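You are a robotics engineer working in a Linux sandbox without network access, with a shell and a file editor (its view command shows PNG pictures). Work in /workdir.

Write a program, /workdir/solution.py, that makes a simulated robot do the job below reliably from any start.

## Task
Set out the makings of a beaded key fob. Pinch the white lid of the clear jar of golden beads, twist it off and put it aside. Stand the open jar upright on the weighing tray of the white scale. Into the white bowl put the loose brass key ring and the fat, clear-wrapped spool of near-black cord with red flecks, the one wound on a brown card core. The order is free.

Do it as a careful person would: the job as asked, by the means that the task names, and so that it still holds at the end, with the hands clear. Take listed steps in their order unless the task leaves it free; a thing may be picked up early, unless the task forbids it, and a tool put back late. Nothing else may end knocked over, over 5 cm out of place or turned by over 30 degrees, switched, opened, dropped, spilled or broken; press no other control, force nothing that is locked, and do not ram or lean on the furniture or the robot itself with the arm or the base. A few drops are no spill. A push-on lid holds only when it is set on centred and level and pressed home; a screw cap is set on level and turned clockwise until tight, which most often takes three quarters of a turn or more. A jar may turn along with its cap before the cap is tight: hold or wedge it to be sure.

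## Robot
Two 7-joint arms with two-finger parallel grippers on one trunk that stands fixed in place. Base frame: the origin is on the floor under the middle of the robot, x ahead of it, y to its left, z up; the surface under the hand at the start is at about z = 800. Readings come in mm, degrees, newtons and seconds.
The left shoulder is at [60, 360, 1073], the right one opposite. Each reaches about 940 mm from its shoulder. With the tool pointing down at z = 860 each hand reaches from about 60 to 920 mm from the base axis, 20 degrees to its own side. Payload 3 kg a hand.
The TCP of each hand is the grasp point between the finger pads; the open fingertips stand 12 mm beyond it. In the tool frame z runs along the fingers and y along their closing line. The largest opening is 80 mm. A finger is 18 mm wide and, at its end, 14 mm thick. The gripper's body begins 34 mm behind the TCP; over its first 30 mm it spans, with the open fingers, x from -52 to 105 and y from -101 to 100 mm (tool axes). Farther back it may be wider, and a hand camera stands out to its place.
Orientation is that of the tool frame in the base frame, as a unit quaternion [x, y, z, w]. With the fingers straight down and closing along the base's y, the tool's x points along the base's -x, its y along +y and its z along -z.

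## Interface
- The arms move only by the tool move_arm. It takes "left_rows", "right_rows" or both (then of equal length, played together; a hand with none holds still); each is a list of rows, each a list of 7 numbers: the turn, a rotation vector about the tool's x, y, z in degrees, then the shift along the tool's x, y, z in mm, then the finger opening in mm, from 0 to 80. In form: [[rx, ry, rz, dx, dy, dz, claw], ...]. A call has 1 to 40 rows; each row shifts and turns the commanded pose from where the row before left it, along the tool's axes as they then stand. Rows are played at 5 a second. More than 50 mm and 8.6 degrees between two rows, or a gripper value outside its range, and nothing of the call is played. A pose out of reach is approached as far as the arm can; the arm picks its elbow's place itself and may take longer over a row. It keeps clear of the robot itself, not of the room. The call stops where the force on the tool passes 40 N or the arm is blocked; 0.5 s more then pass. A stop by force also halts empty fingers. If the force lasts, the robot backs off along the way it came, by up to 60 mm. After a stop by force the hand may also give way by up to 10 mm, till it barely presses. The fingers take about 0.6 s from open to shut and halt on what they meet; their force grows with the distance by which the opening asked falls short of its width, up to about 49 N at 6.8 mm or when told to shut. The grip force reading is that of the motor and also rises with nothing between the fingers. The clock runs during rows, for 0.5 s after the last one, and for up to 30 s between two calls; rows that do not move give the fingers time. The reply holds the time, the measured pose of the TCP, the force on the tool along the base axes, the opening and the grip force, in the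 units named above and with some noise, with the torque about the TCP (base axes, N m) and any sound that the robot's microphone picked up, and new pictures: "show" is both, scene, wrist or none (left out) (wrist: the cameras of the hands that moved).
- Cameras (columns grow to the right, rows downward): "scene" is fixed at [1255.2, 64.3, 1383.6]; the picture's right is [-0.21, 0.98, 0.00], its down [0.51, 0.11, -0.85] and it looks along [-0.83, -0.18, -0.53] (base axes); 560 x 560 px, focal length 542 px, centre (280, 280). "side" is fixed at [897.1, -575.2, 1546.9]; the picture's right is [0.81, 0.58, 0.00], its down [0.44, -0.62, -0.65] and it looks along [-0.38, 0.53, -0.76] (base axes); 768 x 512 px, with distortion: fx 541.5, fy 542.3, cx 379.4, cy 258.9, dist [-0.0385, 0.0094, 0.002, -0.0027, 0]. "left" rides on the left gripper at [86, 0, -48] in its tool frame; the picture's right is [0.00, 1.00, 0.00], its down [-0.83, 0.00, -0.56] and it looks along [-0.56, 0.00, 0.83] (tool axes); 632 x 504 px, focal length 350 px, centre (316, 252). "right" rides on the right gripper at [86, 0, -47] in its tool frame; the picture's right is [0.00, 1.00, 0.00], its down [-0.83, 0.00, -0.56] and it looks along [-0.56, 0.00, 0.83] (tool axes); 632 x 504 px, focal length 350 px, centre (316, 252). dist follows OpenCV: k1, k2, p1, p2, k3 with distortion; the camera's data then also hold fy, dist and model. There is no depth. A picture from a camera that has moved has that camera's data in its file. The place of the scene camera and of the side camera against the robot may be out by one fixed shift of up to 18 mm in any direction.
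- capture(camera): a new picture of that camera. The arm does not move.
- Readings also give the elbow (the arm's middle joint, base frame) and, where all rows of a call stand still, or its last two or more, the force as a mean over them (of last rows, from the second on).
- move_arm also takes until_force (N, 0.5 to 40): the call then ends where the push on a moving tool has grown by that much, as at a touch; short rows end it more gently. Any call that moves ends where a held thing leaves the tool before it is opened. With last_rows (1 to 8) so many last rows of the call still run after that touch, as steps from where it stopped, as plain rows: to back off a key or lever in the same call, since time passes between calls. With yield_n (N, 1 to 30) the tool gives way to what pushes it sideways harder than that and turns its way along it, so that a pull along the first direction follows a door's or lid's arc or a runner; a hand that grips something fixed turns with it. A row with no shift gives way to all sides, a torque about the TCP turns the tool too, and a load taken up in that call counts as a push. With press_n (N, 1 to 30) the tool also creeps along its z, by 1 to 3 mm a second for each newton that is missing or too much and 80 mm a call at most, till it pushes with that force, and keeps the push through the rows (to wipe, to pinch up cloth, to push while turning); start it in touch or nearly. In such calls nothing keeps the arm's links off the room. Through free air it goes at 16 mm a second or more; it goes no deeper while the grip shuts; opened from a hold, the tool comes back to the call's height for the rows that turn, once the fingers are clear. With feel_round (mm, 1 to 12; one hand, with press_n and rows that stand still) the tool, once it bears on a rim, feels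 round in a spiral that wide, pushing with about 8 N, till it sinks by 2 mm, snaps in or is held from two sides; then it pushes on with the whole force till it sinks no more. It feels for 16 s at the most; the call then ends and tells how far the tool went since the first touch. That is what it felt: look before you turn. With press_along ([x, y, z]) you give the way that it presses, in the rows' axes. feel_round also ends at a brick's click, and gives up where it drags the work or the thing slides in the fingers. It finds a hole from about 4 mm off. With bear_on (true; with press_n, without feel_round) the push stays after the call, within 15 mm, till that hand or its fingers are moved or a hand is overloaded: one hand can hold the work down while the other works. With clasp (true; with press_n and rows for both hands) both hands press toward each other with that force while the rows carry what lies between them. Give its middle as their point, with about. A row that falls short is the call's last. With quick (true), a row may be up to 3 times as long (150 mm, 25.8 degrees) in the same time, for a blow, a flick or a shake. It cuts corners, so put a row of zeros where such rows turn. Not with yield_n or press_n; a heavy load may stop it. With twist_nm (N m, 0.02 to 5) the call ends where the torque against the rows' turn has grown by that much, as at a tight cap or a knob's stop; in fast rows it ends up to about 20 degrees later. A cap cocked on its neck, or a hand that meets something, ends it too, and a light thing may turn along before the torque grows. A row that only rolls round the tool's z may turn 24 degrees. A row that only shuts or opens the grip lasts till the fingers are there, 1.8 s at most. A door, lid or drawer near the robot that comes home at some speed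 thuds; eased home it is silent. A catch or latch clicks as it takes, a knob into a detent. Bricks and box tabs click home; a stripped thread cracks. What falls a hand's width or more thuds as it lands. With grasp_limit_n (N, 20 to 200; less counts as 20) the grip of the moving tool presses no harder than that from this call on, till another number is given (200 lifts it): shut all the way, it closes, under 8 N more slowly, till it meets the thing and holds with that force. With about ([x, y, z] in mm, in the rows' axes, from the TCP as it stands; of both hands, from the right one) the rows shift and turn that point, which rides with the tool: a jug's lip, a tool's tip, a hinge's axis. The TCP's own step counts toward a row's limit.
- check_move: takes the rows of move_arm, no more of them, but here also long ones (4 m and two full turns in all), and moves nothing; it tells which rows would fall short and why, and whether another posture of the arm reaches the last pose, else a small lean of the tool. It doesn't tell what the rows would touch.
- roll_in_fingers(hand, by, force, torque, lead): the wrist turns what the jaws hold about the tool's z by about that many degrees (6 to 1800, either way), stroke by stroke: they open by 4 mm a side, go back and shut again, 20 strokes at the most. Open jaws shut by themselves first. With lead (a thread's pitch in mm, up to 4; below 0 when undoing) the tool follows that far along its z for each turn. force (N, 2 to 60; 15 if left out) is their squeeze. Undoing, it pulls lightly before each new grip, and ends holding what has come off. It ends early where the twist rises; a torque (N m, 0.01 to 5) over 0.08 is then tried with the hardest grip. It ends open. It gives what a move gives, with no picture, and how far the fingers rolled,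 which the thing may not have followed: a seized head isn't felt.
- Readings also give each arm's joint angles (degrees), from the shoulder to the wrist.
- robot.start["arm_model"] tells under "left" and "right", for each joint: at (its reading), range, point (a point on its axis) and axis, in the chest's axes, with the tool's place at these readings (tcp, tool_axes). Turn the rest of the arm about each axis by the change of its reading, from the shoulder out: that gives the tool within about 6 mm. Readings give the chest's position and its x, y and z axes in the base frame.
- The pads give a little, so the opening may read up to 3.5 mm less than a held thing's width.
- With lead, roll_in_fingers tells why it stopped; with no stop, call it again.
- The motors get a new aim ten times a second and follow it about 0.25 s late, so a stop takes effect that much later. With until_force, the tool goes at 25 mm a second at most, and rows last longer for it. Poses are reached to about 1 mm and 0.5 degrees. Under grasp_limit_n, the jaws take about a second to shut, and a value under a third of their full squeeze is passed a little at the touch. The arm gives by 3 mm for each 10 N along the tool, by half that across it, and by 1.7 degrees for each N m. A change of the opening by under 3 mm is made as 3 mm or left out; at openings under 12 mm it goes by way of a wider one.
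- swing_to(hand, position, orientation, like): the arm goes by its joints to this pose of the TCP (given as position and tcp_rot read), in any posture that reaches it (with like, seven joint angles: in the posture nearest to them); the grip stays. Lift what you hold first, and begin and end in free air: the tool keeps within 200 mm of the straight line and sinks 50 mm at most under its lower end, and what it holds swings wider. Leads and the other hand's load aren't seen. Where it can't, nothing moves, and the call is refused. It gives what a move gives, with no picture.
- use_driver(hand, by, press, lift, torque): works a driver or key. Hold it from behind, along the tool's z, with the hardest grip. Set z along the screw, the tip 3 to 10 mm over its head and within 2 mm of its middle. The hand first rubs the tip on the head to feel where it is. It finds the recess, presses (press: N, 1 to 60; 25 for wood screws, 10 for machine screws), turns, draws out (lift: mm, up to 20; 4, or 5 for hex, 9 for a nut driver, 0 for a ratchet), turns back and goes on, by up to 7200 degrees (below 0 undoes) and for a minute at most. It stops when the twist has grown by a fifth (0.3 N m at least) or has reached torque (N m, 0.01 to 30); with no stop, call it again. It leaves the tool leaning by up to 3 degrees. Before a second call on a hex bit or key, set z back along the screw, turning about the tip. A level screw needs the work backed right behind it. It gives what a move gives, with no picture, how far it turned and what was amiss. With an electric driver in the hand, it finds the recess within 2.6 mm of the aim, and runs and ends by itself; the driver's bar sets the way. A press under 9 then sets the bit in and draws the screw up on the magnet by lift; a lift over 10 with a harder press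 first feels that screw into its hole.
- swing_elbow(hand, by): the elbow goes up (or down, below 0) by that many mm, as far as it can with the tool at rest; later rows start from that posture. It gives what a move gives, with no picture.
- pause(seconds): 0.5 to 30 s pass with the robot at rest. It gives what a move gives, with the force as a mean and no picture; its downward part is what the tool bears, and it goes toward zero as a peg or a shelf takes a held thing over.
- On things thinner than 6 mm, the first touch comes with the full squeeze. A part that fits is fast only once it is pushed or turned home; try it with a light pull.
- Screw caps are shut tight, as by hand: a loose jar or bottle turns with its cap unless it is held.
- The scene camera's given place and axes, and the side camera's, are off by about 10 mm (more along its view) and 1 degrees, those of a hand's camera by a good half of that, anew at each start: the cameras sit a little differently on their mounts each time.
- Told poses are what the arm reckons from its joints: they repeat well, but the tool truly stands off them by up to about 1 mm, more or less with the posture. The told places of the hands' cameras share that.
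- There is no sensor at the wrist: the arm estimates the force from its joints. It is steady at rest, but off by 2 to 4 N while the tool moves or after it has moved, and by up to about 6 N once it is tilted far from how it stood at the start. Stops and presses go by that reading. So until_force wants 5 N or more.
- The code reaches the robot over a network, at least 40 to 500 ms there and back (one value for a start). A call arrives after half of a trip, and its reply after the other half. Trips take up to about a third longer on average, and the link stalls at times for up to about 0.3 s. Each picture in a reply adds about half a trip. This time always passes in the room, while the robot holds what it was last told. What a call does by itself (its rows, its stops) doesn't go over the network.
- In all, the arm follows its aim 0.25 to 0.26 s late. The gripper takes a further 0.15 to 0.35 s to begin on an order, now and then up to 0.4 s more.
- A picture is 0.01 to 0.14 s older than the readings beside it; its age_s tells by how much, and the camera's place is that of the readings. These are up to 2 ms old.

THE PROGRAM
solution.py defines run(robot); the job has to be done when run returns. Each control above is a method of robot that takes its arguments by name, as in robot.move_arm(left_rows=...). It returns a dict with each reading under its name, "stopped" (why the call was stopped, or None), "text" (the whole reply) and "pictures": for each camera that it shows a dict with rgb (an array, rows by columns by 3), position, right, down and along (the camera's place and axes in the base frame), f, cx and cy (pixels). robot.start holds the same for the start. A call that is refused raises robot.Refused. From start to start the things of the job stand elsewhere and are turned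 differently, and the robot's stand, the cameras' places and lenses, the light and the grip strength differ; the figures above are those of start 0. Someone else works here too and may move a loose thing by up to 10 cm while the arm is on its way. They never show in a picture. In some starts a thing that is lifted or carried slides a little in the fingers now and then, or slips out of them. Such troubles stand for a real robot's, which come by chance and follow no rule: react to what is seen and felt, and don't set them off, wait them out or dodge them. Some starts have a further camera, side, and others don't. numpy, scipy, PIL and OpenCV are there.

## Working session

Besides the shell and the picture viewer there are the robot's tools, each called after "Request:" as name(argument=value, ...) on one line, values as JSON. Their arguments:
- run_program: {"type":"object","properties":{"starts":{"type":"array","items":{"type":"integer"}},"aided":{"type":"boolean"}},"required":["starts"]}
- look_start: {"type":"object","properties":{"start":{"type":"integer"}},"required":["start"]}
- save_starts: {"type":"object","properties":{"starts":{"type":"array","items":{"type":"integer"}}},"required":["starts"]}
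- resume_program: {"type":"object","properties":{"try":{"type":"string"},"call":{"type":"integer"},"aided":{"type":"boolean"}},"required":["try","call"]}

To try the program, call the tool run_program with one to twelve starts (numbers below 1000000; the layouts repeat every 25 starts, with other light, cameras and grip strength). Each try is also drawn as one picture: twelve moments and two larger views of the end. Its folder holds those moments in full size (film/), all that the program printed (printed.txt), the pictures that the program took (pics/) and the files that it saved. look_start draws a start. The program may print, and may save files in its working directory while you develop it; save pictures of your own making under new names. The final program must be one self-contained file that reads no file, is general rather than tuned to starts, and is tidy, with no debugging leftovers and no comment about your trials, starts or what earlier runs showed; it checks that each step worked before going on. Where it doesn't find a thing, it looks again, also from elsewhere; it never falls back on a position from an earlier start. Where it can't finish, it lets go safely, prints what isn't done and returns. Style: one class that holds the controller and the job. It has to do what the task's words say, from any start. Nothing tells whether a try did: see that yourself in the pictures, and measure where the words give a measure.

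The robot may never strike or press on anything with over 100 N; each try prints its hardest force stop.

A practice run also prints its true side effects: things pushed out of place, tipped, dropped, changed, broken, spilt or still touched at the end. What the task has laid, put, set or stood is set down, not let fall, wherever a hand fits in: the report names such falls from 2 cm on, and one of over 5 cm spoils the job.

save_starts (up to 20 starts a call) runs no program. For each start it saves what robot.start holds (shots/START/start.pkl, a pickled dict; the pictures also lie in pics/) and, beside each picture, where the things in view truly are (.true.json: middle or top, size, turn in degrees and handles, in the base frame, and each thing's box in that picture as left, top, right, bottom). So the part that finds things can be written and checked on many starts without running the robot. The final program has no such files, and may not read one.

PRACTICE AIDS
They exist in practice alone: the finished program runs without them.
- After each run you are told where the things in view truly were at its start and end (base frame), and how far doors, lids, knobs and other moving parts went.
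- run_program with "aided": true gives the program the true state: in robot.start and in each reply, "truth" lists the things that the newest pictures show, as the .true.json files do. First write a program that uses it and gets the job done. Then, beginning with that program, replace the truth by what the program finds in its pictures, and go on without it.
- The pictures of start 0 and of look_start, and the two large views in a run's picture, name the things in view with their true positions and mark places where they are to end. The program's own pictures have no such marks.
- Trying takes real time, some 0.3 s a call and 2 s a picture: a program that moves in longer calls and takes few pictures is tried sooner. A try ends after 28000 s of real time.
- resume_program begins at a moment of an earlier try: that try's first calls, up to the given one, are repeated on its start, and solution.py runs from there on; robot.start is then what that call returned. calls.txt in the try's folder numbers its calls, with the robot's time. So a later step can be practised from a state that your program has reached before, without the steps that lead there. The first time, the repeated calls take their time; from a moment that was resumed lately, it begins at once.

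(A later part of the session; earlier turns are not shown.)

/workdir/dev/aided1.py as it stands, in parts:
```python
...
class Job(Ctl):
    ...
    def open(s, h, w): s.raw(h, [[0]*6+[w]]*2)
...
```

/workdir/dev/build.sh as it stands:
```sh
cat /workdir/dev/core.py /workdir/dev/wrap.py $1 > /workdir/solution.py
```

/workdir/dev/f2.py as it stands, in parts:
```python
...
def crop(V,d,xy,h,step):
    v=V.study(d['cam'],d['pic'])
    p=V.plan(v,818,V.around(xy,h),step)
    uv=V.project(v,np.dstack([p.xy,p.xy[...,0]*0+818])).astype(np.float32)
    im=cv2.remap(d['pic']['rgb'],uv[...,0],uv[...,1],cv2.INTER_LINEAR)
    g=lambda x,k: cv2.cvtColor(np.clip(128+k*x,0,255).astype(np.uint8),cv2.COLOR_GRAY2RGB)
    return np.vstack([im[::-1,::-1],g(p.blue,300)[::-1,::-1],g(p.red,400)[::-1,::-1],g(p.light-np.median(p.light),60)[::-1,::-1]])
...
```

Request:
run_program(starts=[155,156,157,158,159,160,161,162,163,164,165,166])

```text
start 155: the program ran to its end; ended at 287 s after 145 calls; force stops 0; side effects: none; picture: runs/043_start155/film.png
truly, at the start (base frame, mm): bead jar middle [715.0, -109.0, 846.0], turned -86.0 degrees; wrapped red and teal spool middle [661.0, -231.0, 818.0], turned -90.0 degrees; bead bowl top [544.0, 76.0, 807.0], turned -9.0 degrees; brass key ring middle [552.0, -17.0, 802.0], turned -113.0 degrees; bench scale pan top [628.0, 290.0, 818.0], turned -90.0 degrees; bench scale tare button middle [524.0, 235.0, 819.0], slid to -0.0 (shut 0.0, open 2.0); bench scale middle [610.0, 290.0, 809.0], turned -90.0 degrees; bead bowl middle [544.0, 76.0, 823.0], turned -9.0 degrees; bead jar lid middle [715.0, -109.0, 889.0], turned -86.0 degrees; wrapped lilac spool middle [777.0, 192.0, 814.0], turned 174.0 degrees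; wrapped coral spool middle [788.0, 236.0, 814.0], turned 72.0 degrees; wrapped ivory spool middle [804.0, 344.0, 814.0], turned 46.0 degrees; mailing box lid middle [806.0, -500.0, 842.0], turned to -0.0 degrees (shut 0.0, open 115.0); empty bobbin middle [785.0, 445.0, 822.0], turned 110.0 degrees; blossom twin pack middle [835.0, 289.0, 814.0], turned -52.0 degrees; blue cord cone middle [855.0, 400.0, 862.0], turned -90.0 degrees
truly, at the end (base frame, mm): bead jar middle [625.0, 287.0, 864.0], turned -176.0 degrees; wrapped red and teal spool middle [533.0, 83.0, 845.0], turned 35.0 degrees; bead bowl top [543.0, 77.0, 807.0], turned -7.0 degrees; brass key ring middle [543.0, 77.0, 809.0], turned 152.0 degrees; bench scale pan top [628.0, 290.0, 818.0], turned -90.0 degrees; bench scale tare button middle [524.0, 235.0, 819.0], slid to -0.0 (shut 0.0, open 2.0); bench scale middle [610.0, 290.0, 809.0], turned -90.0 degrees; sponge middle [570.0, -700.0, 816.0]; order card middle [570.0, 720.0, 800.0], turned -94.0 degrees
truly, parts that move: bench scale tare button slides from 0 (shut) to 2 (open) mm: -0 at the start, -0 to -0 on the way, -0 at the end; mailing box lid turns from 0 (shut) to 115 (open) degrees: -0 at the start, -0 to -0 on the way, -0 at the end
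Trouble: the closed jar slipped out of the fingers.
Trouble: the spool slipped out of the fingers.
Done: the lid twisted off and put aside
Done: the open jar on the scale
Done: the key ring in the bowl
Done: the spool in the bowl

start 156: the program ran to its end; ended at 234 s after 114 calls; force stops 0; side effects: none; picture: runs/043_start156/film.png
truly, at the start (base frame, mm): bead jar middle [513.0, -59.0, 846.0], turned -40.0 degrees; wrapped red and teal spool middle [661.0, -281.0, 818.0], turned -90.0 degrees; bead bowl top [605.0, 64.0, 807.0], turned 163.0 degrees; brass key ring middle [633.0, -42.0, 802.0], turned -85.0 degrees; bench scale pan top [628.0, 240.0, 818.0], turned -90.0 degrees; bead jar lid middle [513.0, -59.0, 889.0], turned -40.0 degrees; bench scale tare button middle [524.0, 185.0, 819.0], slid to -0.0 (shut 0.0, open 2.0); bench scale middle [610.0, 240.0, 809.0], turned -90.0 degrees; bead bowl middle [605.0, 64.0, 823.0], turned 163.0 degrees; jade blue cord spool middle [853.0, -91.0, 922.0], turned -90.0 degrees; wrapped coral spool middle [788.0, 186.0, 814.0], turned 72.0 degrees; wrapped lilac spool middle [777.0, 141.0, 814.0], turned 174.0 degrees; wrapped ivory spool middle [804.0, 293.0, 814.0], turned 46.0 degrees; whale-fall blue cord spool middle [853.0, -61.0, 922.0], turned -90.0 degrees; empty bobbin middle [785.0, 395.0, 822.0], turned 110.0 degrees
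truly, at the end (base frame, mm): bead jar middle [620.0, 254.0, 864.0], turned -123.0 degrees; wrapped red and teal spool middle [590.0, 77.0, 835.0], turned -86.0 degrees; bead bowl top [608.0, 64.0, 807.0], turned 163.0 degrees; brass key ring middle [605.0, 65.0, 809.0], turned 169.0 degrees; bench scale pan top [628.0, 240.0, 818.0], turned -90.0 degrees; bead jar lid middle [572.0, -357.0, 807.0], turned 70.0 degrees; order card middle [570.0, 670.0, 800.0], turned -94.0 degrees; bench scale middle [610.0, 240.0, 809.0], turned -90.0 degrees; bench scale tare button middle [524.0, 185.0, 819.0], slid to -0.0 (shut 0.0, open 2.0); sponge middle [570.0, -750.0, 816.0]
truly, parts that move: bench scale tare button slides from 0 (shut) to 2 (open) mm: -0 at the start, -0 to -0 on the way, -0 at the end; mailing box lid turns from 0 (shut) to 115 (open) degrees: -0 at the start, -0 to -0 on the way, -0 at the end
Done: the lid twisted off and put aside
Done: the open jar on the scale
Done: the key ring in the bowl
Done: the spool in the bowl

start 157: the program ran to its end; ended at 213 s after 111 calls; force stops 1, the hardest at 40 N; side effects: none; picture: runs/043_start157/film.png
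truly, at the start (base frame, mm): bead jar middle [568.0, -327.0, 846.0], turned 9.0 degrees; wrapped red and teal spool middle [711.0, -281.0, 818.0], turned -90.0 degrees; bead bowl top [690.0, 61.0, 807.0], turned 174.0 degrees; brass key ring middle [671.0, -40.0, 802.0], turned 153.0 degrees; bench scale pan top [678.0, 240.0, 818.0], turned -90.0 degrees; bead jar lid middle [568.0, -327.0, 889.0], turned 9.0 degrees; bench scale tare button middle [574.0, 185.0, 819.0], slid to -0.0 (shut 0.0, open 2.0); bead bowl middle [690.0, 61.0, 823.0], turned 174.0 degrees; bench scale middle [660.0, 240.0, 809.0], turned -90.0 degrees; mailing box lid middle [856.0, -550.0, 842.0], turned to -0.0 degrees (shut 0.0, open 115.0); kraft mailing box middle [865.0, -550.0, 821.0], turned -90.0 degrees; navy twin pack middle [862.0, -211.0, 814.0], turned -93.0 degrees; wrapped lilac spool middle [827.0, 141.0, 814.0], turned 174.0 degrees; sponge middle [620.0, -750.0, 816.0]
truly, at the end (base frame, mm): bead jar middle [680.0, 232.0, 864.0], turned -87.0 degrees; wrapped red and teal spool middle [681.0, 70.0, 840.0], turned -101.0 degrees; bead bowl top [690.0, 61.0, 807.0], turned 175.0 degrees; brass key ring middle [689.0, 60.0, 809.0], turned 72.0 degrees; bench scale pan top [678.0, 240.0, 818.0], turned -90.0 degrees; order card middle [620.0, 670.0, 800.0], turned -94.0 degrees; bench scale tare button middle [574.0, 185.0, 819.0], slid to -0.0 (shut 0.0, open 2.0); bead jar lid middle [731.0, -407.0, 807.0], turned 118.0 degrees; bench scale middle [660.0, 240.0, 809.0], turned -90.0 degrees
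truly, parts that move: bench scale tare button slides from 0 (shut) to 2 (open) mm: -0 at the start, -0 to -0 on the way, -0 at the end; mailing box lid turns from 0 (shut) to 115 (open) degrees: -0 at the start, -0 to -0 on the way, -0 at the end; printer power switch turns from -12 (shut) to 12 (open) degrees: -12 at the start, -12 to -12 on the way, -12 at the end
Done: the lid twisted off and put aside
Done: the open jar on the scale
Done: the key ring in the bowl
Done: the spool in the bowl

start 158: the program ran to its end; ended at 205 s after 108 calls; force stops 0; side effects: none; picture: runs/043_start158/film.png
truly, at the start (base frame, mm): bead jar middle [697.0, -98.0, 846.0], turned 143.0 degrees; wrapped red and teal spool middle [711.0, -281.0, 818.0], turned -90.0 degrees; bead bowl top [575.0, 48.0, 807.0], turned -82.0 degrees; brass key ring middle [574.0, -74.0, 802.0], turned -93.0 degrees; bench scale pan top [678.0, 240.0, 818.0], turned -90.0 degrees; bench scale tare button middle [574.0, 185.0, 819.0], slid to -0.0 (shut 0.0, open 2.0); bench scale middle [660.0, 240.0, 809.0], turned -90.0 degrees; bead bowl middle [575.0, 48.0, 823.0], turned -82.0 degrees; bead jar lid middle [697.0, -98.0, 889.0], turned 143.0 degrees; wrapped lilac spool middle [827.0, 141.0, 814.0], turned 174.0 degrees; wrapped coral spool middle [838.0, 186.0, 814.0], turned 72.0 degrees; wrapped ivory spool middle [854.0, 293.0, 814.0], turned 46.0 degrees; blossom twin pack middle [885.0, 239.0, 814.0], turned -52.0 degrees; empty bobbin middle [835.0, 395.0, 822.0], turned 110.0 degrees; iceland blue cord spool middle [903.0, -2.0, 922.0], turned -90.0 degrees; clear pack of orange cord middle [887.0, 114.0, 815.0], turned -90.0 degrees
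truly, at the end (base frame, mm): bead jar middle [675.0, 243.0, 864.0], turned 50.0 degrees; wrapped red and teal spool middle [564.0, 57.0, 841.0], turned -95.0 degrees; bead bowl top [574.0, 48.0, 807.0], turned -83.0 degrees; brass key ring middle [574.0, 47.0, 809.0], turned 176.0 degrees; bench scale pan top [678.0, 240.0, 818.0], turned -90.0 degrees; bead jar lid middle [605.0, -366.0, 807.0], turned -107.0 degrees; order card middle [620.0, 670.0, 800.0], turned -94.0 degrees; bench scale tare button middle [574.0, 185.0, 819.0], slid to -0.0 (shut 0.0, open 2.0); bench scale middle [660.0, 240.0, 809.0], turned -90.0 degrees
truly, parts that move: bench scale tare button slides from 0 (shut) to 2 (open) mm: -0 at the start, -0 to -0 on the way, -0 at the end; mailing box lid turns from 0 (shut) to 115 (open) degrees: -0 at the start, -0 to -0 on the way, -0 at the end
Done: the lid twisted off and put aside
Done: the open jar on the scale
Done: the key ring in the bowl
Done: the spool in the bowl

start 159: the program ran to its end; ended at 253 s after 127 calls; force stops 0; side effects: none; picture: runs/043_start159/film.png
truly, at the start (base frame, mm): bead jar middle [649.0, -241.0, 846.0], turned -93.0 degrees; wrapped red and teal spool middle [761.0, -281.0, 818.0], turned -90.0 degrees; bead bowl top [675.0, 31.0, 807.0], turned 118.0 degrees; brass key ring middle [703.0, -64.0, 802.0], turned 60.0 degrees; bench scale pan top [728.0, 240.0, 818.0], turned -90.0 degrees; bench scale tare button middle [624.0, 185.0, 819.0], slid to -0.0 (shut 0.0, open 2.0); bead jar lid middle [649.0, -241.0, 889.0], turned -93.0 degrees; bead bowl middle [675.0, 31.0, 823.0], turned 118.0 degrees; bench scale middle [710.0, 240.0, 809.0], turned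 -90.0 degrees; wrapped lilac spool middle [877.0, 142.0, 814.0], turned 174.0 degrees
truly, at the end (base frame, mm): bead jar middle [720.0, 230.0, 864.0], turned -170.0 degrees; wrapped red and teal spool middle [664.0, 40.0, 839.0], turned -97.0 degrees; bead bowl top [675.0, 31.0, 807.0], turned 118.0 degrees; brass key ring middle [675.0, 31.0, 809.0], turned -144.0 degrees; bench scale pan top [728.0, 240.0, 818.0], turned -90.0 degrees; bead jar lid middle [667.0, -368.0, 807.0], turned 16.0 degrees
truly, parts that move: bench scale tare button slides from 0 (shut) to 2 (open) mm: -0 at the start, -0 to -0 on the way, -0 at the end; mailing box lid turns from 0 (shut) to 115 (open) degrees: -0 at the start, -0 to -0 on the way, -0 at the end
Trouble: the ring slipped out of the fingers.
Done: the lid twisted off and put aside
Done: the open jar on the scale
Done: the key ring in the bowl
Done: the spool in the bowl

start 160: the program ran to its end; ended at 217 s after 111 calls; force stops 0; side effects: none; picture: runs/043_start160/film.png
truly, at the start (base frame, mm): bead jar middle [613.0, -125.0, 846.0], turned -131.0 degrees; wrapped red and teal spool middle [761.0, -231.0, 818.0], turned -90.0 degrees; bead bowl top [627.0, 121.0, 807.0], turned -90.0 degrees; brass key ring middle [745.0, 11.0, 802.0], turned 39.0 degrees; bench scale pan top [728.0, 290.0, 818.0], turned -90.0 degrees; bead jar lid middle [613.0, -125.0, 889.0], turned -131.0 degrees; bench scale tare button middle [624.0, 235.0, 819.0], slid to -0.0 (shut 0.0, open 2.0); bead bowl middle [627.0, 121.0, 823.0], turned -90.0 degrees; bench scale middle [710.0, 290.0, 809.0], turned -90.0 degrees; navy twin pack middle [912.0, -160.0, 814.0], turned -93.0 degrees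; jade blue cord spool middle [953.0, -41.0, 922.0], turned -90.0 degrees; slate twin pack middle [920.0, -113.0, 814.0], turned -110.0 degrees; whale-fall blue cord spool middle [953.0, -11.0, 922.0], turned -90.0 degrees; kraft sample tray middle [970.0, -20.0, 944.0], turned -90.0 degrees; wrapped lilac spool middle [877.0, 192.0, 814.0], turned 174.0 degrees; moonlight blue cord spool middle [982.0, -12.0, 956.0], turned -90.0 degrees
truly, at the end (base frame, mm): bead jar middle [733.0, 286.0, 864.0], turned 152.0 degrees; wrapped red and teal spool middle [615.0, 137.0, 837.0], turned -94.0 degrees; bead bowl top [631.0, 121.0, 807.0], turned -91.0 degrees; brass key ring middle [630.0, 124.0, 809.0], turned -97.0 degrees; bench scale pan top [728.0, 290.0, 818.0], turned -90.0 degrees; bench scale tare button middle [624.0, 235.0, 819.0], slid to -0.0 (shut 0.0, open 2.0); bead jar lid middle [662.0, -301.0, 807.0], turned -22.0 degrees; sponge middle [670.0, -700.0, 816.0]; bench scale middle [710.0, 290.0, 809.0], turned -90.0 degrees
truly, parts that move: bench scale tare button slides from 0 (shut) to 2 (open) mm: -0 at the start, -0 to -0 on the way, -0 at the end; mailing box lid turns from 0 (shut) to 115 (open) degrees: -0 at the start, -0 to -0 on the way, -0 at the end
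Done: the lid twisted off and put aside
Done: the open jar on the scale
Done: the key ring in the bowl
Done: the spool in the bowl

start 161: the program ran to its end; ended at 287 s after 133 calls; force stops 0; side effects: none; picture: runs/043_start161/film.png
truly, at the start (base frame, mm): bead jar middle [720.0, -199.0, 846.0], turned -91.0 degrees; wrapped red and teal spool middle [761.0, -281.0, 818.0], turned -90.0 degrees; bead bowl top [702.0, 72.0, 807.0], turned -180.0 degrees; brass key ring middle [741.0, -30.0, 802.0], turned 53.0 degrees; bench scale pan top [728.0, 240.0, 818.0], turned -90.0 degrees; bench scale tare button middle [624.0, 185.0, 819.0], slid to -0.0 (shut 0.0, open 2.0); bench scale middle [710.0, 240.0, 809.0], turned -90.0 degrees; bead jar lid middle [720.0, -199.0, 889.0], turned -91.0 degrees; bead bowl middle [702.0, 72.0, 823.0], turned -180.0 degrees; wrapped lilac spool middle [877.0, 141.0, 814.0], turned 174.0 degrees; wrapped coral spool middle [888.0, 186.0, 814.0], turned 72.0 degrees; wrapped ivory spool middle [904.0, 293.0, 814.0], turned 46.0 degrees; empty bobbin middle [885.0, 395.0, 822.0], turned 110.0 degrees; blossom twin pack middle [935.0, 239.0, 814.0], turned -52.0 degrees; empty bobbin middle [875.0, 440.0, 822.0], turned 70.0 degrees; blue cord cone middle [955.0, 350.0, 862.0], turned -90.0 degrees
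truly, at the end (base frame, mm): bead jar middle [731.0, 238.0, 864.0], turned 175.0 degrees; wrapped red and teal spool middle [683.0, 84.0, 838.0], turned -97.0 degrees; bead bowl top [693.0, 75.0, 807.0], turned -176.0 degrees; brass key ring middle [694.0, 72.0, 809.0], turned 25.0 degrees; bench scale pan top [728.0, 240.0, 818.0], turned -90.0 degrees; bead jar lid middle [658.0, -338.0, 807.0], turned 17.0 degrees
truly, parts that move: bench scale tare button slides from 0 (shut) to 2 (open) mm: -0 at the start, -0 to -0 on the way, -0 at the end; mailing box lid turns from 0 (shut) to 115 (open) degrees: -0 at the start, -0 to -0 on the way, -0 at the end
Trouble: the closed jar slipped out of the fingers.
Done: the lid twisted off and put aside
Done: the open jar on the scale
Done: the key ring in the bowl
Done: the spool in the bowl

start 162: the program ran to its end; ended at 335 s after 151 calls; force stops 0; side effects: none; picture: runs/043_start162/film.png
truly, at the start (base frame, mm): bead jar middle [570.0, -204.0, 846.0], turned 118.0 degrees; wrapped red and teal spool middle [711.0, -331.0, 818.0], turned -90.0 degrees; bead bowl top [702.0, 3.0, 807.0], turned -158.0 degrees; brass key ring middle [608.0, -126.0, 802.0], turned 144.0 degrees; bench scale pan top [678.0, 190.0, 818.0], turned -90.0 degrees; bead jar lid middle [570.0, -204.0, 889.0], turned 118.0 degrees; bench scale tare button middle [574.0, 135.0, 819.0], slid to -0.0 (shut 0.0, open 2.0); bead bowl middle [702.0, 3.0, 823.0], turned -158.0 degrees; bench scale middle [660.0, 190.0, 809.0], turned -90.0 degrees; sea blue cord spool middle [932.0, -53.0, 956.0], turned -90.0 degrees; iceland blue cord spool middle [903.0, -52.0, 922.0], turned -90.0 degrees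; wave blue cord spool middle [932.0, -82.0, 956.0], turned -90.0 degrees; prussian blue cord spool middle [903.0, -82.0, 922.0], turned -90.0 degrees; wrapped lilac spool middle [827.0, 91.0, 814.0], turned 174.0 degrees; wrapped coral spool middle [838.0, 136.0, 814.0], turned 72.0 degrees; moonlight blue cord spool middle [932.0, -112.0, 956.0], turned -90.0 degrees
truly, at the end (base frame, mm): bead jar middle [669.0, 201.0, 864.0], turned 36.0 degrees; wrapped red and teal spool middle [687.0, 8.0, 844.0], turned 34.0 degrees; bead bowl top [693.0, 0.0, 807.0], turned -156.0 degrees; brass key ring middle [691.0, 1.0, 809.0], turned 88.0 degrees; bench scale pan top [678.0, 190.0, 818.0], turned -90.0 degrees; order card middle [620.0, 620.0, 800.0], turned -94.0 degrees
truly, parts that move: bench scale tare button slides from 0 (shut) to 2 (open) mm: -0 at the start, -0 to -0 on the way, -0 at the end; mailing box lid turns from 0 (shut) to 115 (open) degrees: -0 at the start, -0 to -0 on the way, -0 at the end
Trouble: the lid slipped out of the fingers.
Trouble: the spool slipped out of the fingers.
Done: the lid twisted off and put aside
Done: the open jar on the scale
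Done: the key ring in the bowl
Done: the spool in the bowl

start 163: the program ran to its end; ended at 231 s after 109 calls; force stops 0; side effects: none; picture: runs/043_start163/film.png
truly, at the start (base frame, mm): bead jar middle [680.0, -139.0, 846.0], turned -147.0 degrees; wrapped red and teal spool middle [661.0, -331.0, 818.0], turned -90.0 degrees; bead bowl top [553.0, -2.0, 807.0], turned -83.0 degrees; brass key ring middle [492.0, -122.0, 802.0], turned -93.0 degrees; bench scale pan top [628.0, 190.0, 818.0], turned -90.0 degrees; bench scale tare button middle [524.0, 135.0, 819.0], slid to -0.0 (shut 0.0, open 2.0); bench scale middle [610.0, 190.0, 809.0], turned -90.0 degrees; bead bowl middle [553.0, -2.0, 823.0], turned -83.0 degrees; bead jar lid middle [680.0, -139.0, 889.0], turned -147.0 degrees; wrapped coral spool middle [788.0, 136.0, 814.0], turned 72.0 degrees; wrapped ivory spool middle [804.0, 244.0, 814.0], turned 46.0 degrees; wrapped lilac spool middle [777.0, 92.0, 814.0], turned 174.0 degrees; empty bobbin middle [785.0, 345.0, 822.0], turned 110.0 degrees; blue cord cone middle [855.0, 300.0, 862.0], turned -90.0 degrees; empty bobbin middle [775.0, 390.0, 822.0], turned 70.0 degrees; blossom twin pack middle [835.0, 189.0, 814.0], turned -52.0 degrees
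truly, at the end (base frame, mm): bead jar middle [633.0, 186.0, 864.0], turned 117.0 degrees; wrapped red and teal spool middle [535.0, 11.0, 839.0], turned -89.0 degrees; bead bowl top [553.0, -2.0, 807.0], turned -83.0 degrees; brass key ring middle [554.0, -4.0, 809.0], turned -157.0 degrees; bench scale pan top [628.0, 190.0, 818.0], turned -90.0 degrees; bead jar lid middle [562.0, -413.0, 807.0], turned -38.0 degrees; order card middle [570.0, 620.0, 800.0], turned -94.0 degrees; bench scale middle [610.0, 190.0, 809.0], turned -90.0 degrees
truly, parts that move: bench scale tare button slides from 0 (shut) to 2 (open) mm: -0 at the start, -0 to -0 on the way, -0 at the end; mailing box lid turns from 0 (shut) to 115 (open) degrees: -0 at the start, -0 to -0 on the way, -0 at the end
Done: the lid twisted off and put aside
Done: the open jar on the scale
Done: the key ring in the bowl
Done: the spool in the bowl

start 164: the program ran to its end; ended at 231 s after 114 calls; force stops 0; side effects: none; picture: runs/043_start164/film.png
truly, at the start (base frame, mm): bead jar middle [606.0, -412.0, 846.0], turned -73.0 degrees; wrapped red and teal spool middle [711.0, -331.0, 818.0], turned -90.0 degrees; bead bowl top [656.0, 5.0, 807.0], turned 143.0 degrees; brass key ring middle [570.0, -107.0, 802.0], turned -99.0 degrees; bench scale pan top [678.0, 190.0, 818.0], turned -90.0 degrees; bead jar lid middle [606.0, -412.0, 889.0], turned -73.0 degrees; bench scale tare button middle [574.0, 135.0, 819.0], slid to -0.0 (shut 0.0, open 2.0); bead bowl middle [656.0, 5.0, 823.0], turned 143.0 degrees
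truly, at the end (base frame, mm): bead jar middle [675.0, 196.0, 864.0], turned -167.0 degrees; wrapped red and teal spool middle [641.0, 18.0, 838.0], turned -96.0 degrees; bead bowl top [657.0, 5.0, 807.0], turned 143.0 degrees; brass key ring middle [655.0, 9.0, 809.0], turned -150.0 degrees; bench scale pan top [678.0, 190.0, 818.0], turned -90.0 degrees; order card middle [620.0, 620.0, 800.0], turned -94.0 degrees; bead jar lid middle [612.0, -250.0, 807.0], turned 37.0 degrees
truly, parts that move: bench scale tare button slides from 0 (shut) to 2 (open) mm: -0 at the start, -0 to -0 on the way, -0 at the end; mailing box lid turns from 0 (shut) to 115 (open) degrees: -0 at the start, -0 to -0 on the way, -0 at the end
Done: the lid twisted off and put aside
Done: the open jar on the scale
Done: the key ring in the bowl
Done: the spool in the bowl

start 165: the program ran to its end; ended at 219 s after 111 calls; force stops 0; side effects: none; picture: runs/043_start165/film.png
truly, at the start (base frame, mm): bead jar middle [636.0, -260.0, 846.0], turned -88.0 degrees; wrapped red and teal spool middle [761.0, -281.0, 818.0], turned -90.0 degrees; bead bowl top [645.0, 33.0, 807.0], turned 18.0 degrees; brass key ring middle [618.0, -66.0, 802.0], turned -32.0 degrees; bench scale pan top [728.0, 240.0, 818.0], turned -90.0 degrees; bead jar lid middle [636.0, -260.0, 889.0], turned -88.0 degrees; bench scale tare button middle [624.0, 185.0, 819.0], slid to -0.0 (shut 0.0, open 2.0); bench scale middle [710.0, 240.0, 809.0], turned -90.0 degrees; bead bowl middle [645.0, 33.0, 823.0], turned 18.0 degrees; wrapped lilac spool middle [877.0, 141.0, 814.0], turned 174.0 degrees; wrapped coral spool middle [888.0, 186.0, 814.0], turned 72.0 degrees
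truly, at the end (base frame, mm): bead jar middle [729.0, 244.0, 864.0], turned -174.0 degrees; wrapped red and teal spool middle [634.0, 44.0, 842.0], turned -100.0 degrees; bead bowl top [645.0, 33.0, 807.0], turned 18.0 degrees; brass key ring middle [644.0, 34.0, 809.0], turned -108.0 degrees; bench scale pan top [728.0, 240.0, 818.0], turned -90.0 degrees; bead jar lid middle [662.0, -377.0, 807.0], turned 23.0 degrees
truly, parts that move: bench scale tare button slides from 0 (shut) to 2 (open) mm: -0 at the start, -0 to -0 on the way, -0 at the end; mailing box lid turns from 0 (shut) to 115 (open) degrees: -0 at the start, -0 to -0 on the way, -0 at the end
Done: the lid twisted off and put aside
Done: the open jar on the scale
Done: the key ring in the bowl
Done: the spool in the bowl

start 166: the program ran to its end; ended at 279 s after 151 calls; force stops 0; side effects: brass key ring was let fall 3 cm into its place; picture: runs/043_start166/film.png
truly, at the start (base frame, mm): bead jar middle [633.0, -258.0, 846.0], turned -59.0 degrees; wrapped red and teal spool middle [761.0, -331.0, 818.0], turned -90.0 degrees; bead bowl top [682.0, -21.0, 807.0], turned 66.0 degrees; brass key ring middle [711.0, -126.0, 802.0], turned -142.0 degrees; bench scale pan top [728.0, 190.0, 818.0], turned -90.0 degrees; bead jar lid middle [633.0, -258.0, 889.0], turned -59.0 degrees; bench scale tare button middle [624.0, 135.0, 819.0], slid to -0.0 (shut 0.0, open 2.0); bench scale middle [710.0, 190.0, 809.0], turned -90.0 degrees; bead bowl middle [682.0, -21.0, 823.0], turned 66.0 degrees; wrapped coral spool middle [888.0, 136.0, 814.0], turned 72.0 degrees; wrapped lilac spool middle [877.0, 91.0, 814.0], turned 174.0 degrees; wrapped ivory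 spool middle [904.0, 243.0, 814.0], turned 46.0 degrees; empty bobbin middle [885.0, 345.0, 822.0], turned 110.0 degrees; blue cord cone middle [955.0, 300.0, 862.0], turned -90.0 degrees; blossom twin pack middle [935.0, 189.0, 814.0], turned -52.0 degrees; empty bobbin middle [875.0, 390.0, 822.0], turned 70.0 degrees
truly, at the end (base frame, mm): bead jar middle [723.0, 185.0, 864.0], turned -139.0 degrees; wrapped red and teal spool middle [679.0, 1.0, 834.0], turned -159.0 degrees; bead bowl top [683.0, -15.0, 807.0], turned 61.0 degrees; brass key ring middle [688.0, -26.0, 809.0], turned 138.0 degrees; bench scale pan top [728.0, 190.0, 818.0], turned -90.0 degrees; bead jar lid middle [663.0, -407.0, 807.0], turned 118.0 degrees; order card middle [670.0, 620.0, 800.0], turned -94.0 degrees
truly, parts that move: bench scale tare button slides from 0 (shut) to 2 (open) mm: -0 at the start, -0 to -0 on the way, -0 at the end; mailing box lid turns from 0 (shut) to 115 (open) degrees: -0 at the start, -0 to -0 on the way, -0 at the end
Trouble: the lid slipped out of the fingers.
Trouble: the ring slipped out of the fingers.
Trouble: the spool slipped out of the fingers.
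Done: the lid twisted off and put aside
Done: the open jar on the scale
Done: the key ring in the bowl
Done: the spool in the bowl
```

```bash
cd /workdir; python3 - <<'E'
from PIL import Image, ImageDraw
import glob
S=[155,157,162,166]
im=Image.new('RGB',(1280,400*len(S)))
for k,s in enumerate(S):
    a=Image.open(f'runs/043_start{s}/film.png').crop((0,600,1280,1000)); ImageDraw.Draw(a).text((4,4),str(s),fill=(255,255,0)); im.paste(a,(0,400*k))
im.save('/tmp/a.png')
E
grep -n -i -B2 -A2 "stop" runs/043_start157/calls.txt | head -20; cat runs/043_start157/printed.txt | head
```

```text
Done: the lid twisted off and put aside
Done: the open jar on the scale
Done: the key ring in the bowl
Done: the spool in the bowl
```

View /tmp/a.png

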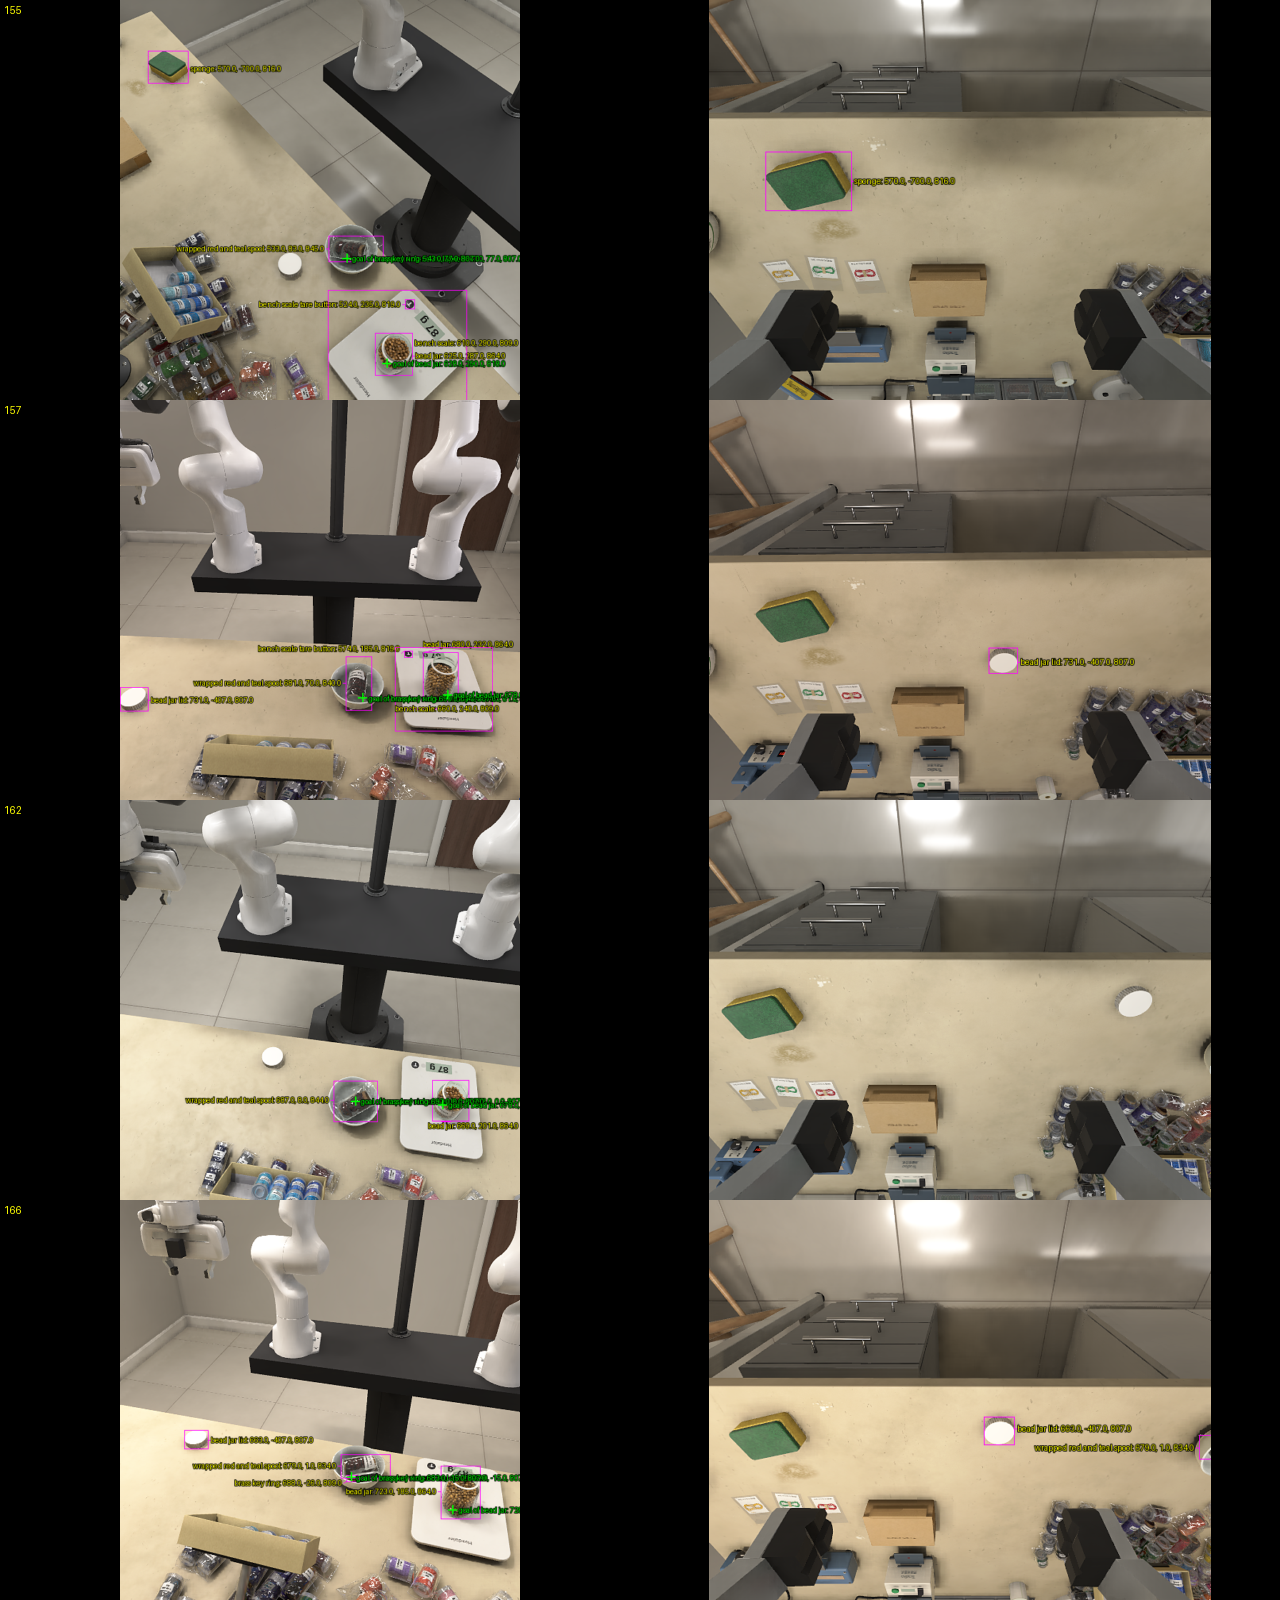

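```bash
cd /workdir; grep -n -B3 -A3 -E "passed|over 40|40 N" runs/034_start138/log.txt | cut -c1-230 | head -20; grep stopped runs/034_start138/log.txt | cut -c1-220; sh dev/build.sh
```

```text
47-      spot ['right', 'open jar'] -> {'xy': [564.06, -174.25], 'z': 877.0, 'yaw': -20.0} 
48-      free_place [] -> [ 552. -407.] 
49-#37 95.1 r put_lid_aside.carry_lid.move 31 [551.8, -406.3, 869.6] [0, 0, 0] F [2.2, 0.0, -0.4] o 49.9 43.9 
50:#38 99.9 r carry_lid.stand.lower 26 [552.6, -407.8, 812.5] [0, 0, 0] F [1.8, -1.6, -0.1] o 49.9 43.9 stopped in row 20 (right hand): the force on the tool passed its limit at 40 N (the readin
51-#39 101.5 r stand.release.fingers 2 [552.6, -407.8, 812.5] [0, 0, 0] F [1.4, -1.5, -0.2] o 72.0 0.1 
52-#40 102.8 r stand.rise.move 2 [551.8, -407.7, 872.5] [0, 0, 0] F [2.7, -0.7, -0.6] o 72.0 0.1 
53-#41 105.2 r search.travel.move 7 [520.6, -430.3, 1130.1] [0, 0, 0] F [0.7, -1.4, -0.8] o 72.0 0.0 
#26 63.1 r loosen_lid.stand.lower 21 [563.9, -176.0, 893.8] [0, 0, 0] F [1.0, -1.2, 0.3] o 49.6 43.9 stopped in row 15 (right hand): the force on the tool changed by as much as was asked; the
#38 99.9 r carry_lid.stand.lower 26 [552.6, -407.8, 812.5] [0, 0, 0] F [1.8, -1.6, -0.1] o 49.9 43.9 stopped in row 20 (right hand): the force on the tool passed its limit at 40 N (the readin
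#56 135.4 l carry_jar.stand.lower 23 [621.7, 191.1, 884.4] [0, 0, 0] F [-1.6, -1.5, -0.4] o 59.2 44.2 stopped in row 18 (left hand): the force on the tool changed by as much as was asked; the 
#68 158.6 r achieve.put_ring_in_bowl.lower 22 [491.6, -121.9, 812.4] [0, 0, 63] F [1.4, -1.0, 0.9] o 48.0 0.1 stopped in row 19 (right hand): the force on the tool changed by as much as was asked; the
#90 197.0 r bring_to_bowl.travel.move 10 [599.2, -134.4, 877.9] [0, 0, -1] F [0.9, -2.8, -0.6] o 0.0 34.1 stopped in row 10 (right hand): the held thing left the tool; the commanded pose is now th
#110 237.7 r put_spool_in_bowl.lay_in_bowl.lower 24 [551.4, -2.9, 853.9] [0, 0, 0] F [0.5, -0.9, 2.7] o 35.5 44.0 stopped in row 7 (right hand): the force on the tool changed by as much as was asked; the 
#111 239.0 r put_spool_in_bowl.lay_in_bowl.lower 19 [551.3, -2.8, 853.7] [0, 0, 0] F [0.5, -0.7, 2.5] o 35.5 43.7 stopped in row 2 (right hand): the force on the tool changed by as much as was asked; the 
#115 248.5 r put_spool_in_bowl.lay_in_bowl.lower 24 [552.1, -2.3, 843.5] [0, 30, -60] F [1.7, -0.7, 0.0] o 35.5 43.3 stopped in row 11 (right hand): the force on the tool changed by as much as was asked; the
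#116 250.4 r put_spool_in_bowl.lay_in_bowl.lower 18 [552.1, -3.1, 843.3] [0, 30, -60] F [1.6, -0.6, -0.3] o 35.5 43.8 stopped in row 6 (right hand): the force on the tool changed by as much as was asked; the 
```

Request:
run_program(starts=[157], aided=true)

```text
start 157: the program ran to its end; ended at 215 s after 106 calls; force stops 0; side effects: none; picture: runs/044_start157/film.png
truly, at the start (base frame, mm): bead jar middle [568.0, -327.0, 846.0], turned 9.0 degrees; wrapped red and teal spool middle [711.0, -281.0, 818.0], turned -90.0 degrees; bead bowl top [690.0, 61.0, 807.0], turned 174.0 degrees; brass key ring middle [671.0, -40.0, 802.0], turned 153.0 degrees; bench scale pan top [678.0, 240.0, 818.0], turned -90.0 degrees; bead jar lid middle [568.0, -327.0, 889.0], turned 9.0 degrees; bench scale tare button middle [574.0, 185.0, 819.0], slid to -0.0 (shut 0.0, open 2.0); bead bowl middle [690.0, 61.0, 823.0], turned 174.0 degrees; bench scale middle [660.0, 240.0, 809.0], turned -90.0 degrees; mailing box lid middle [856.0, -550.0, 842.0], turned to -0.0 degrees (shut 0.0, open 115.0); kraft mailing box middle [865.0, -550.0, 821.0], turned -90.0 degrees; navy twin pack middle [862.0, -211.0, 814.0], turned -93.0 degrees; wrapped lilac spool middle [827.0, 141.0, 814.0], turned 174.0 degrees; sponge middle [620.0, -750.0, 816.0]
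truly, at the end (base frame, mm): bead jar middle [681.0, 233.0, 864.0], turned -86.0 degrees; wrapped red and teal spool middle [680.0, 70.0, 839.0], turned -95.0 degrees; bead bowl top [690.0, 61.0, 807.0], turned 174.0 degrees; brass key ring middle [691.0, 60.0, 809.0], turned 73.0 degrees; bench scale pan top [678.0, 240.0, 818.0], turned -90.0 degrees; order card middle [620.0, 670.0, 800.0], turned -94.0 degrees; bead jar lid middle [728.0, -406.0, 807.0], turned 119.0 degrees; bench scale tare button middle [574.0, 185.0, 819.0], slid to -0.0 (shut 0.0, open 2.0); bench scale middle [660.0, 240.0, 809.0], turned -90.0 degrees
truly, parts that move: bench scale tare button slides from 0 (shut) to 2 (open) mm: -0 at the start, -0 to -0 on the way, -0 at the end; mailing box lid turns from 0 (shut) to 115 (open) degrees: -0 at the start, -0 to -0 on the way, -0 at the end; printer power switch turns from -12 (shut) to 12 (open) degrees: -12 at the start, -12 to -12 on the way, -12 at the end
Done: the lid twisted off and put aside
Done: the open jar on the scale
Done: the key ring in the bowl
Done: the spool in the bowl
```

```bash
cd /workdir; cp dev/core.py solution.py; cmp solution.py runs/043_start155/solution.py && echo same as the last unaided batch
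```

```text
same as the last unaided batch
```

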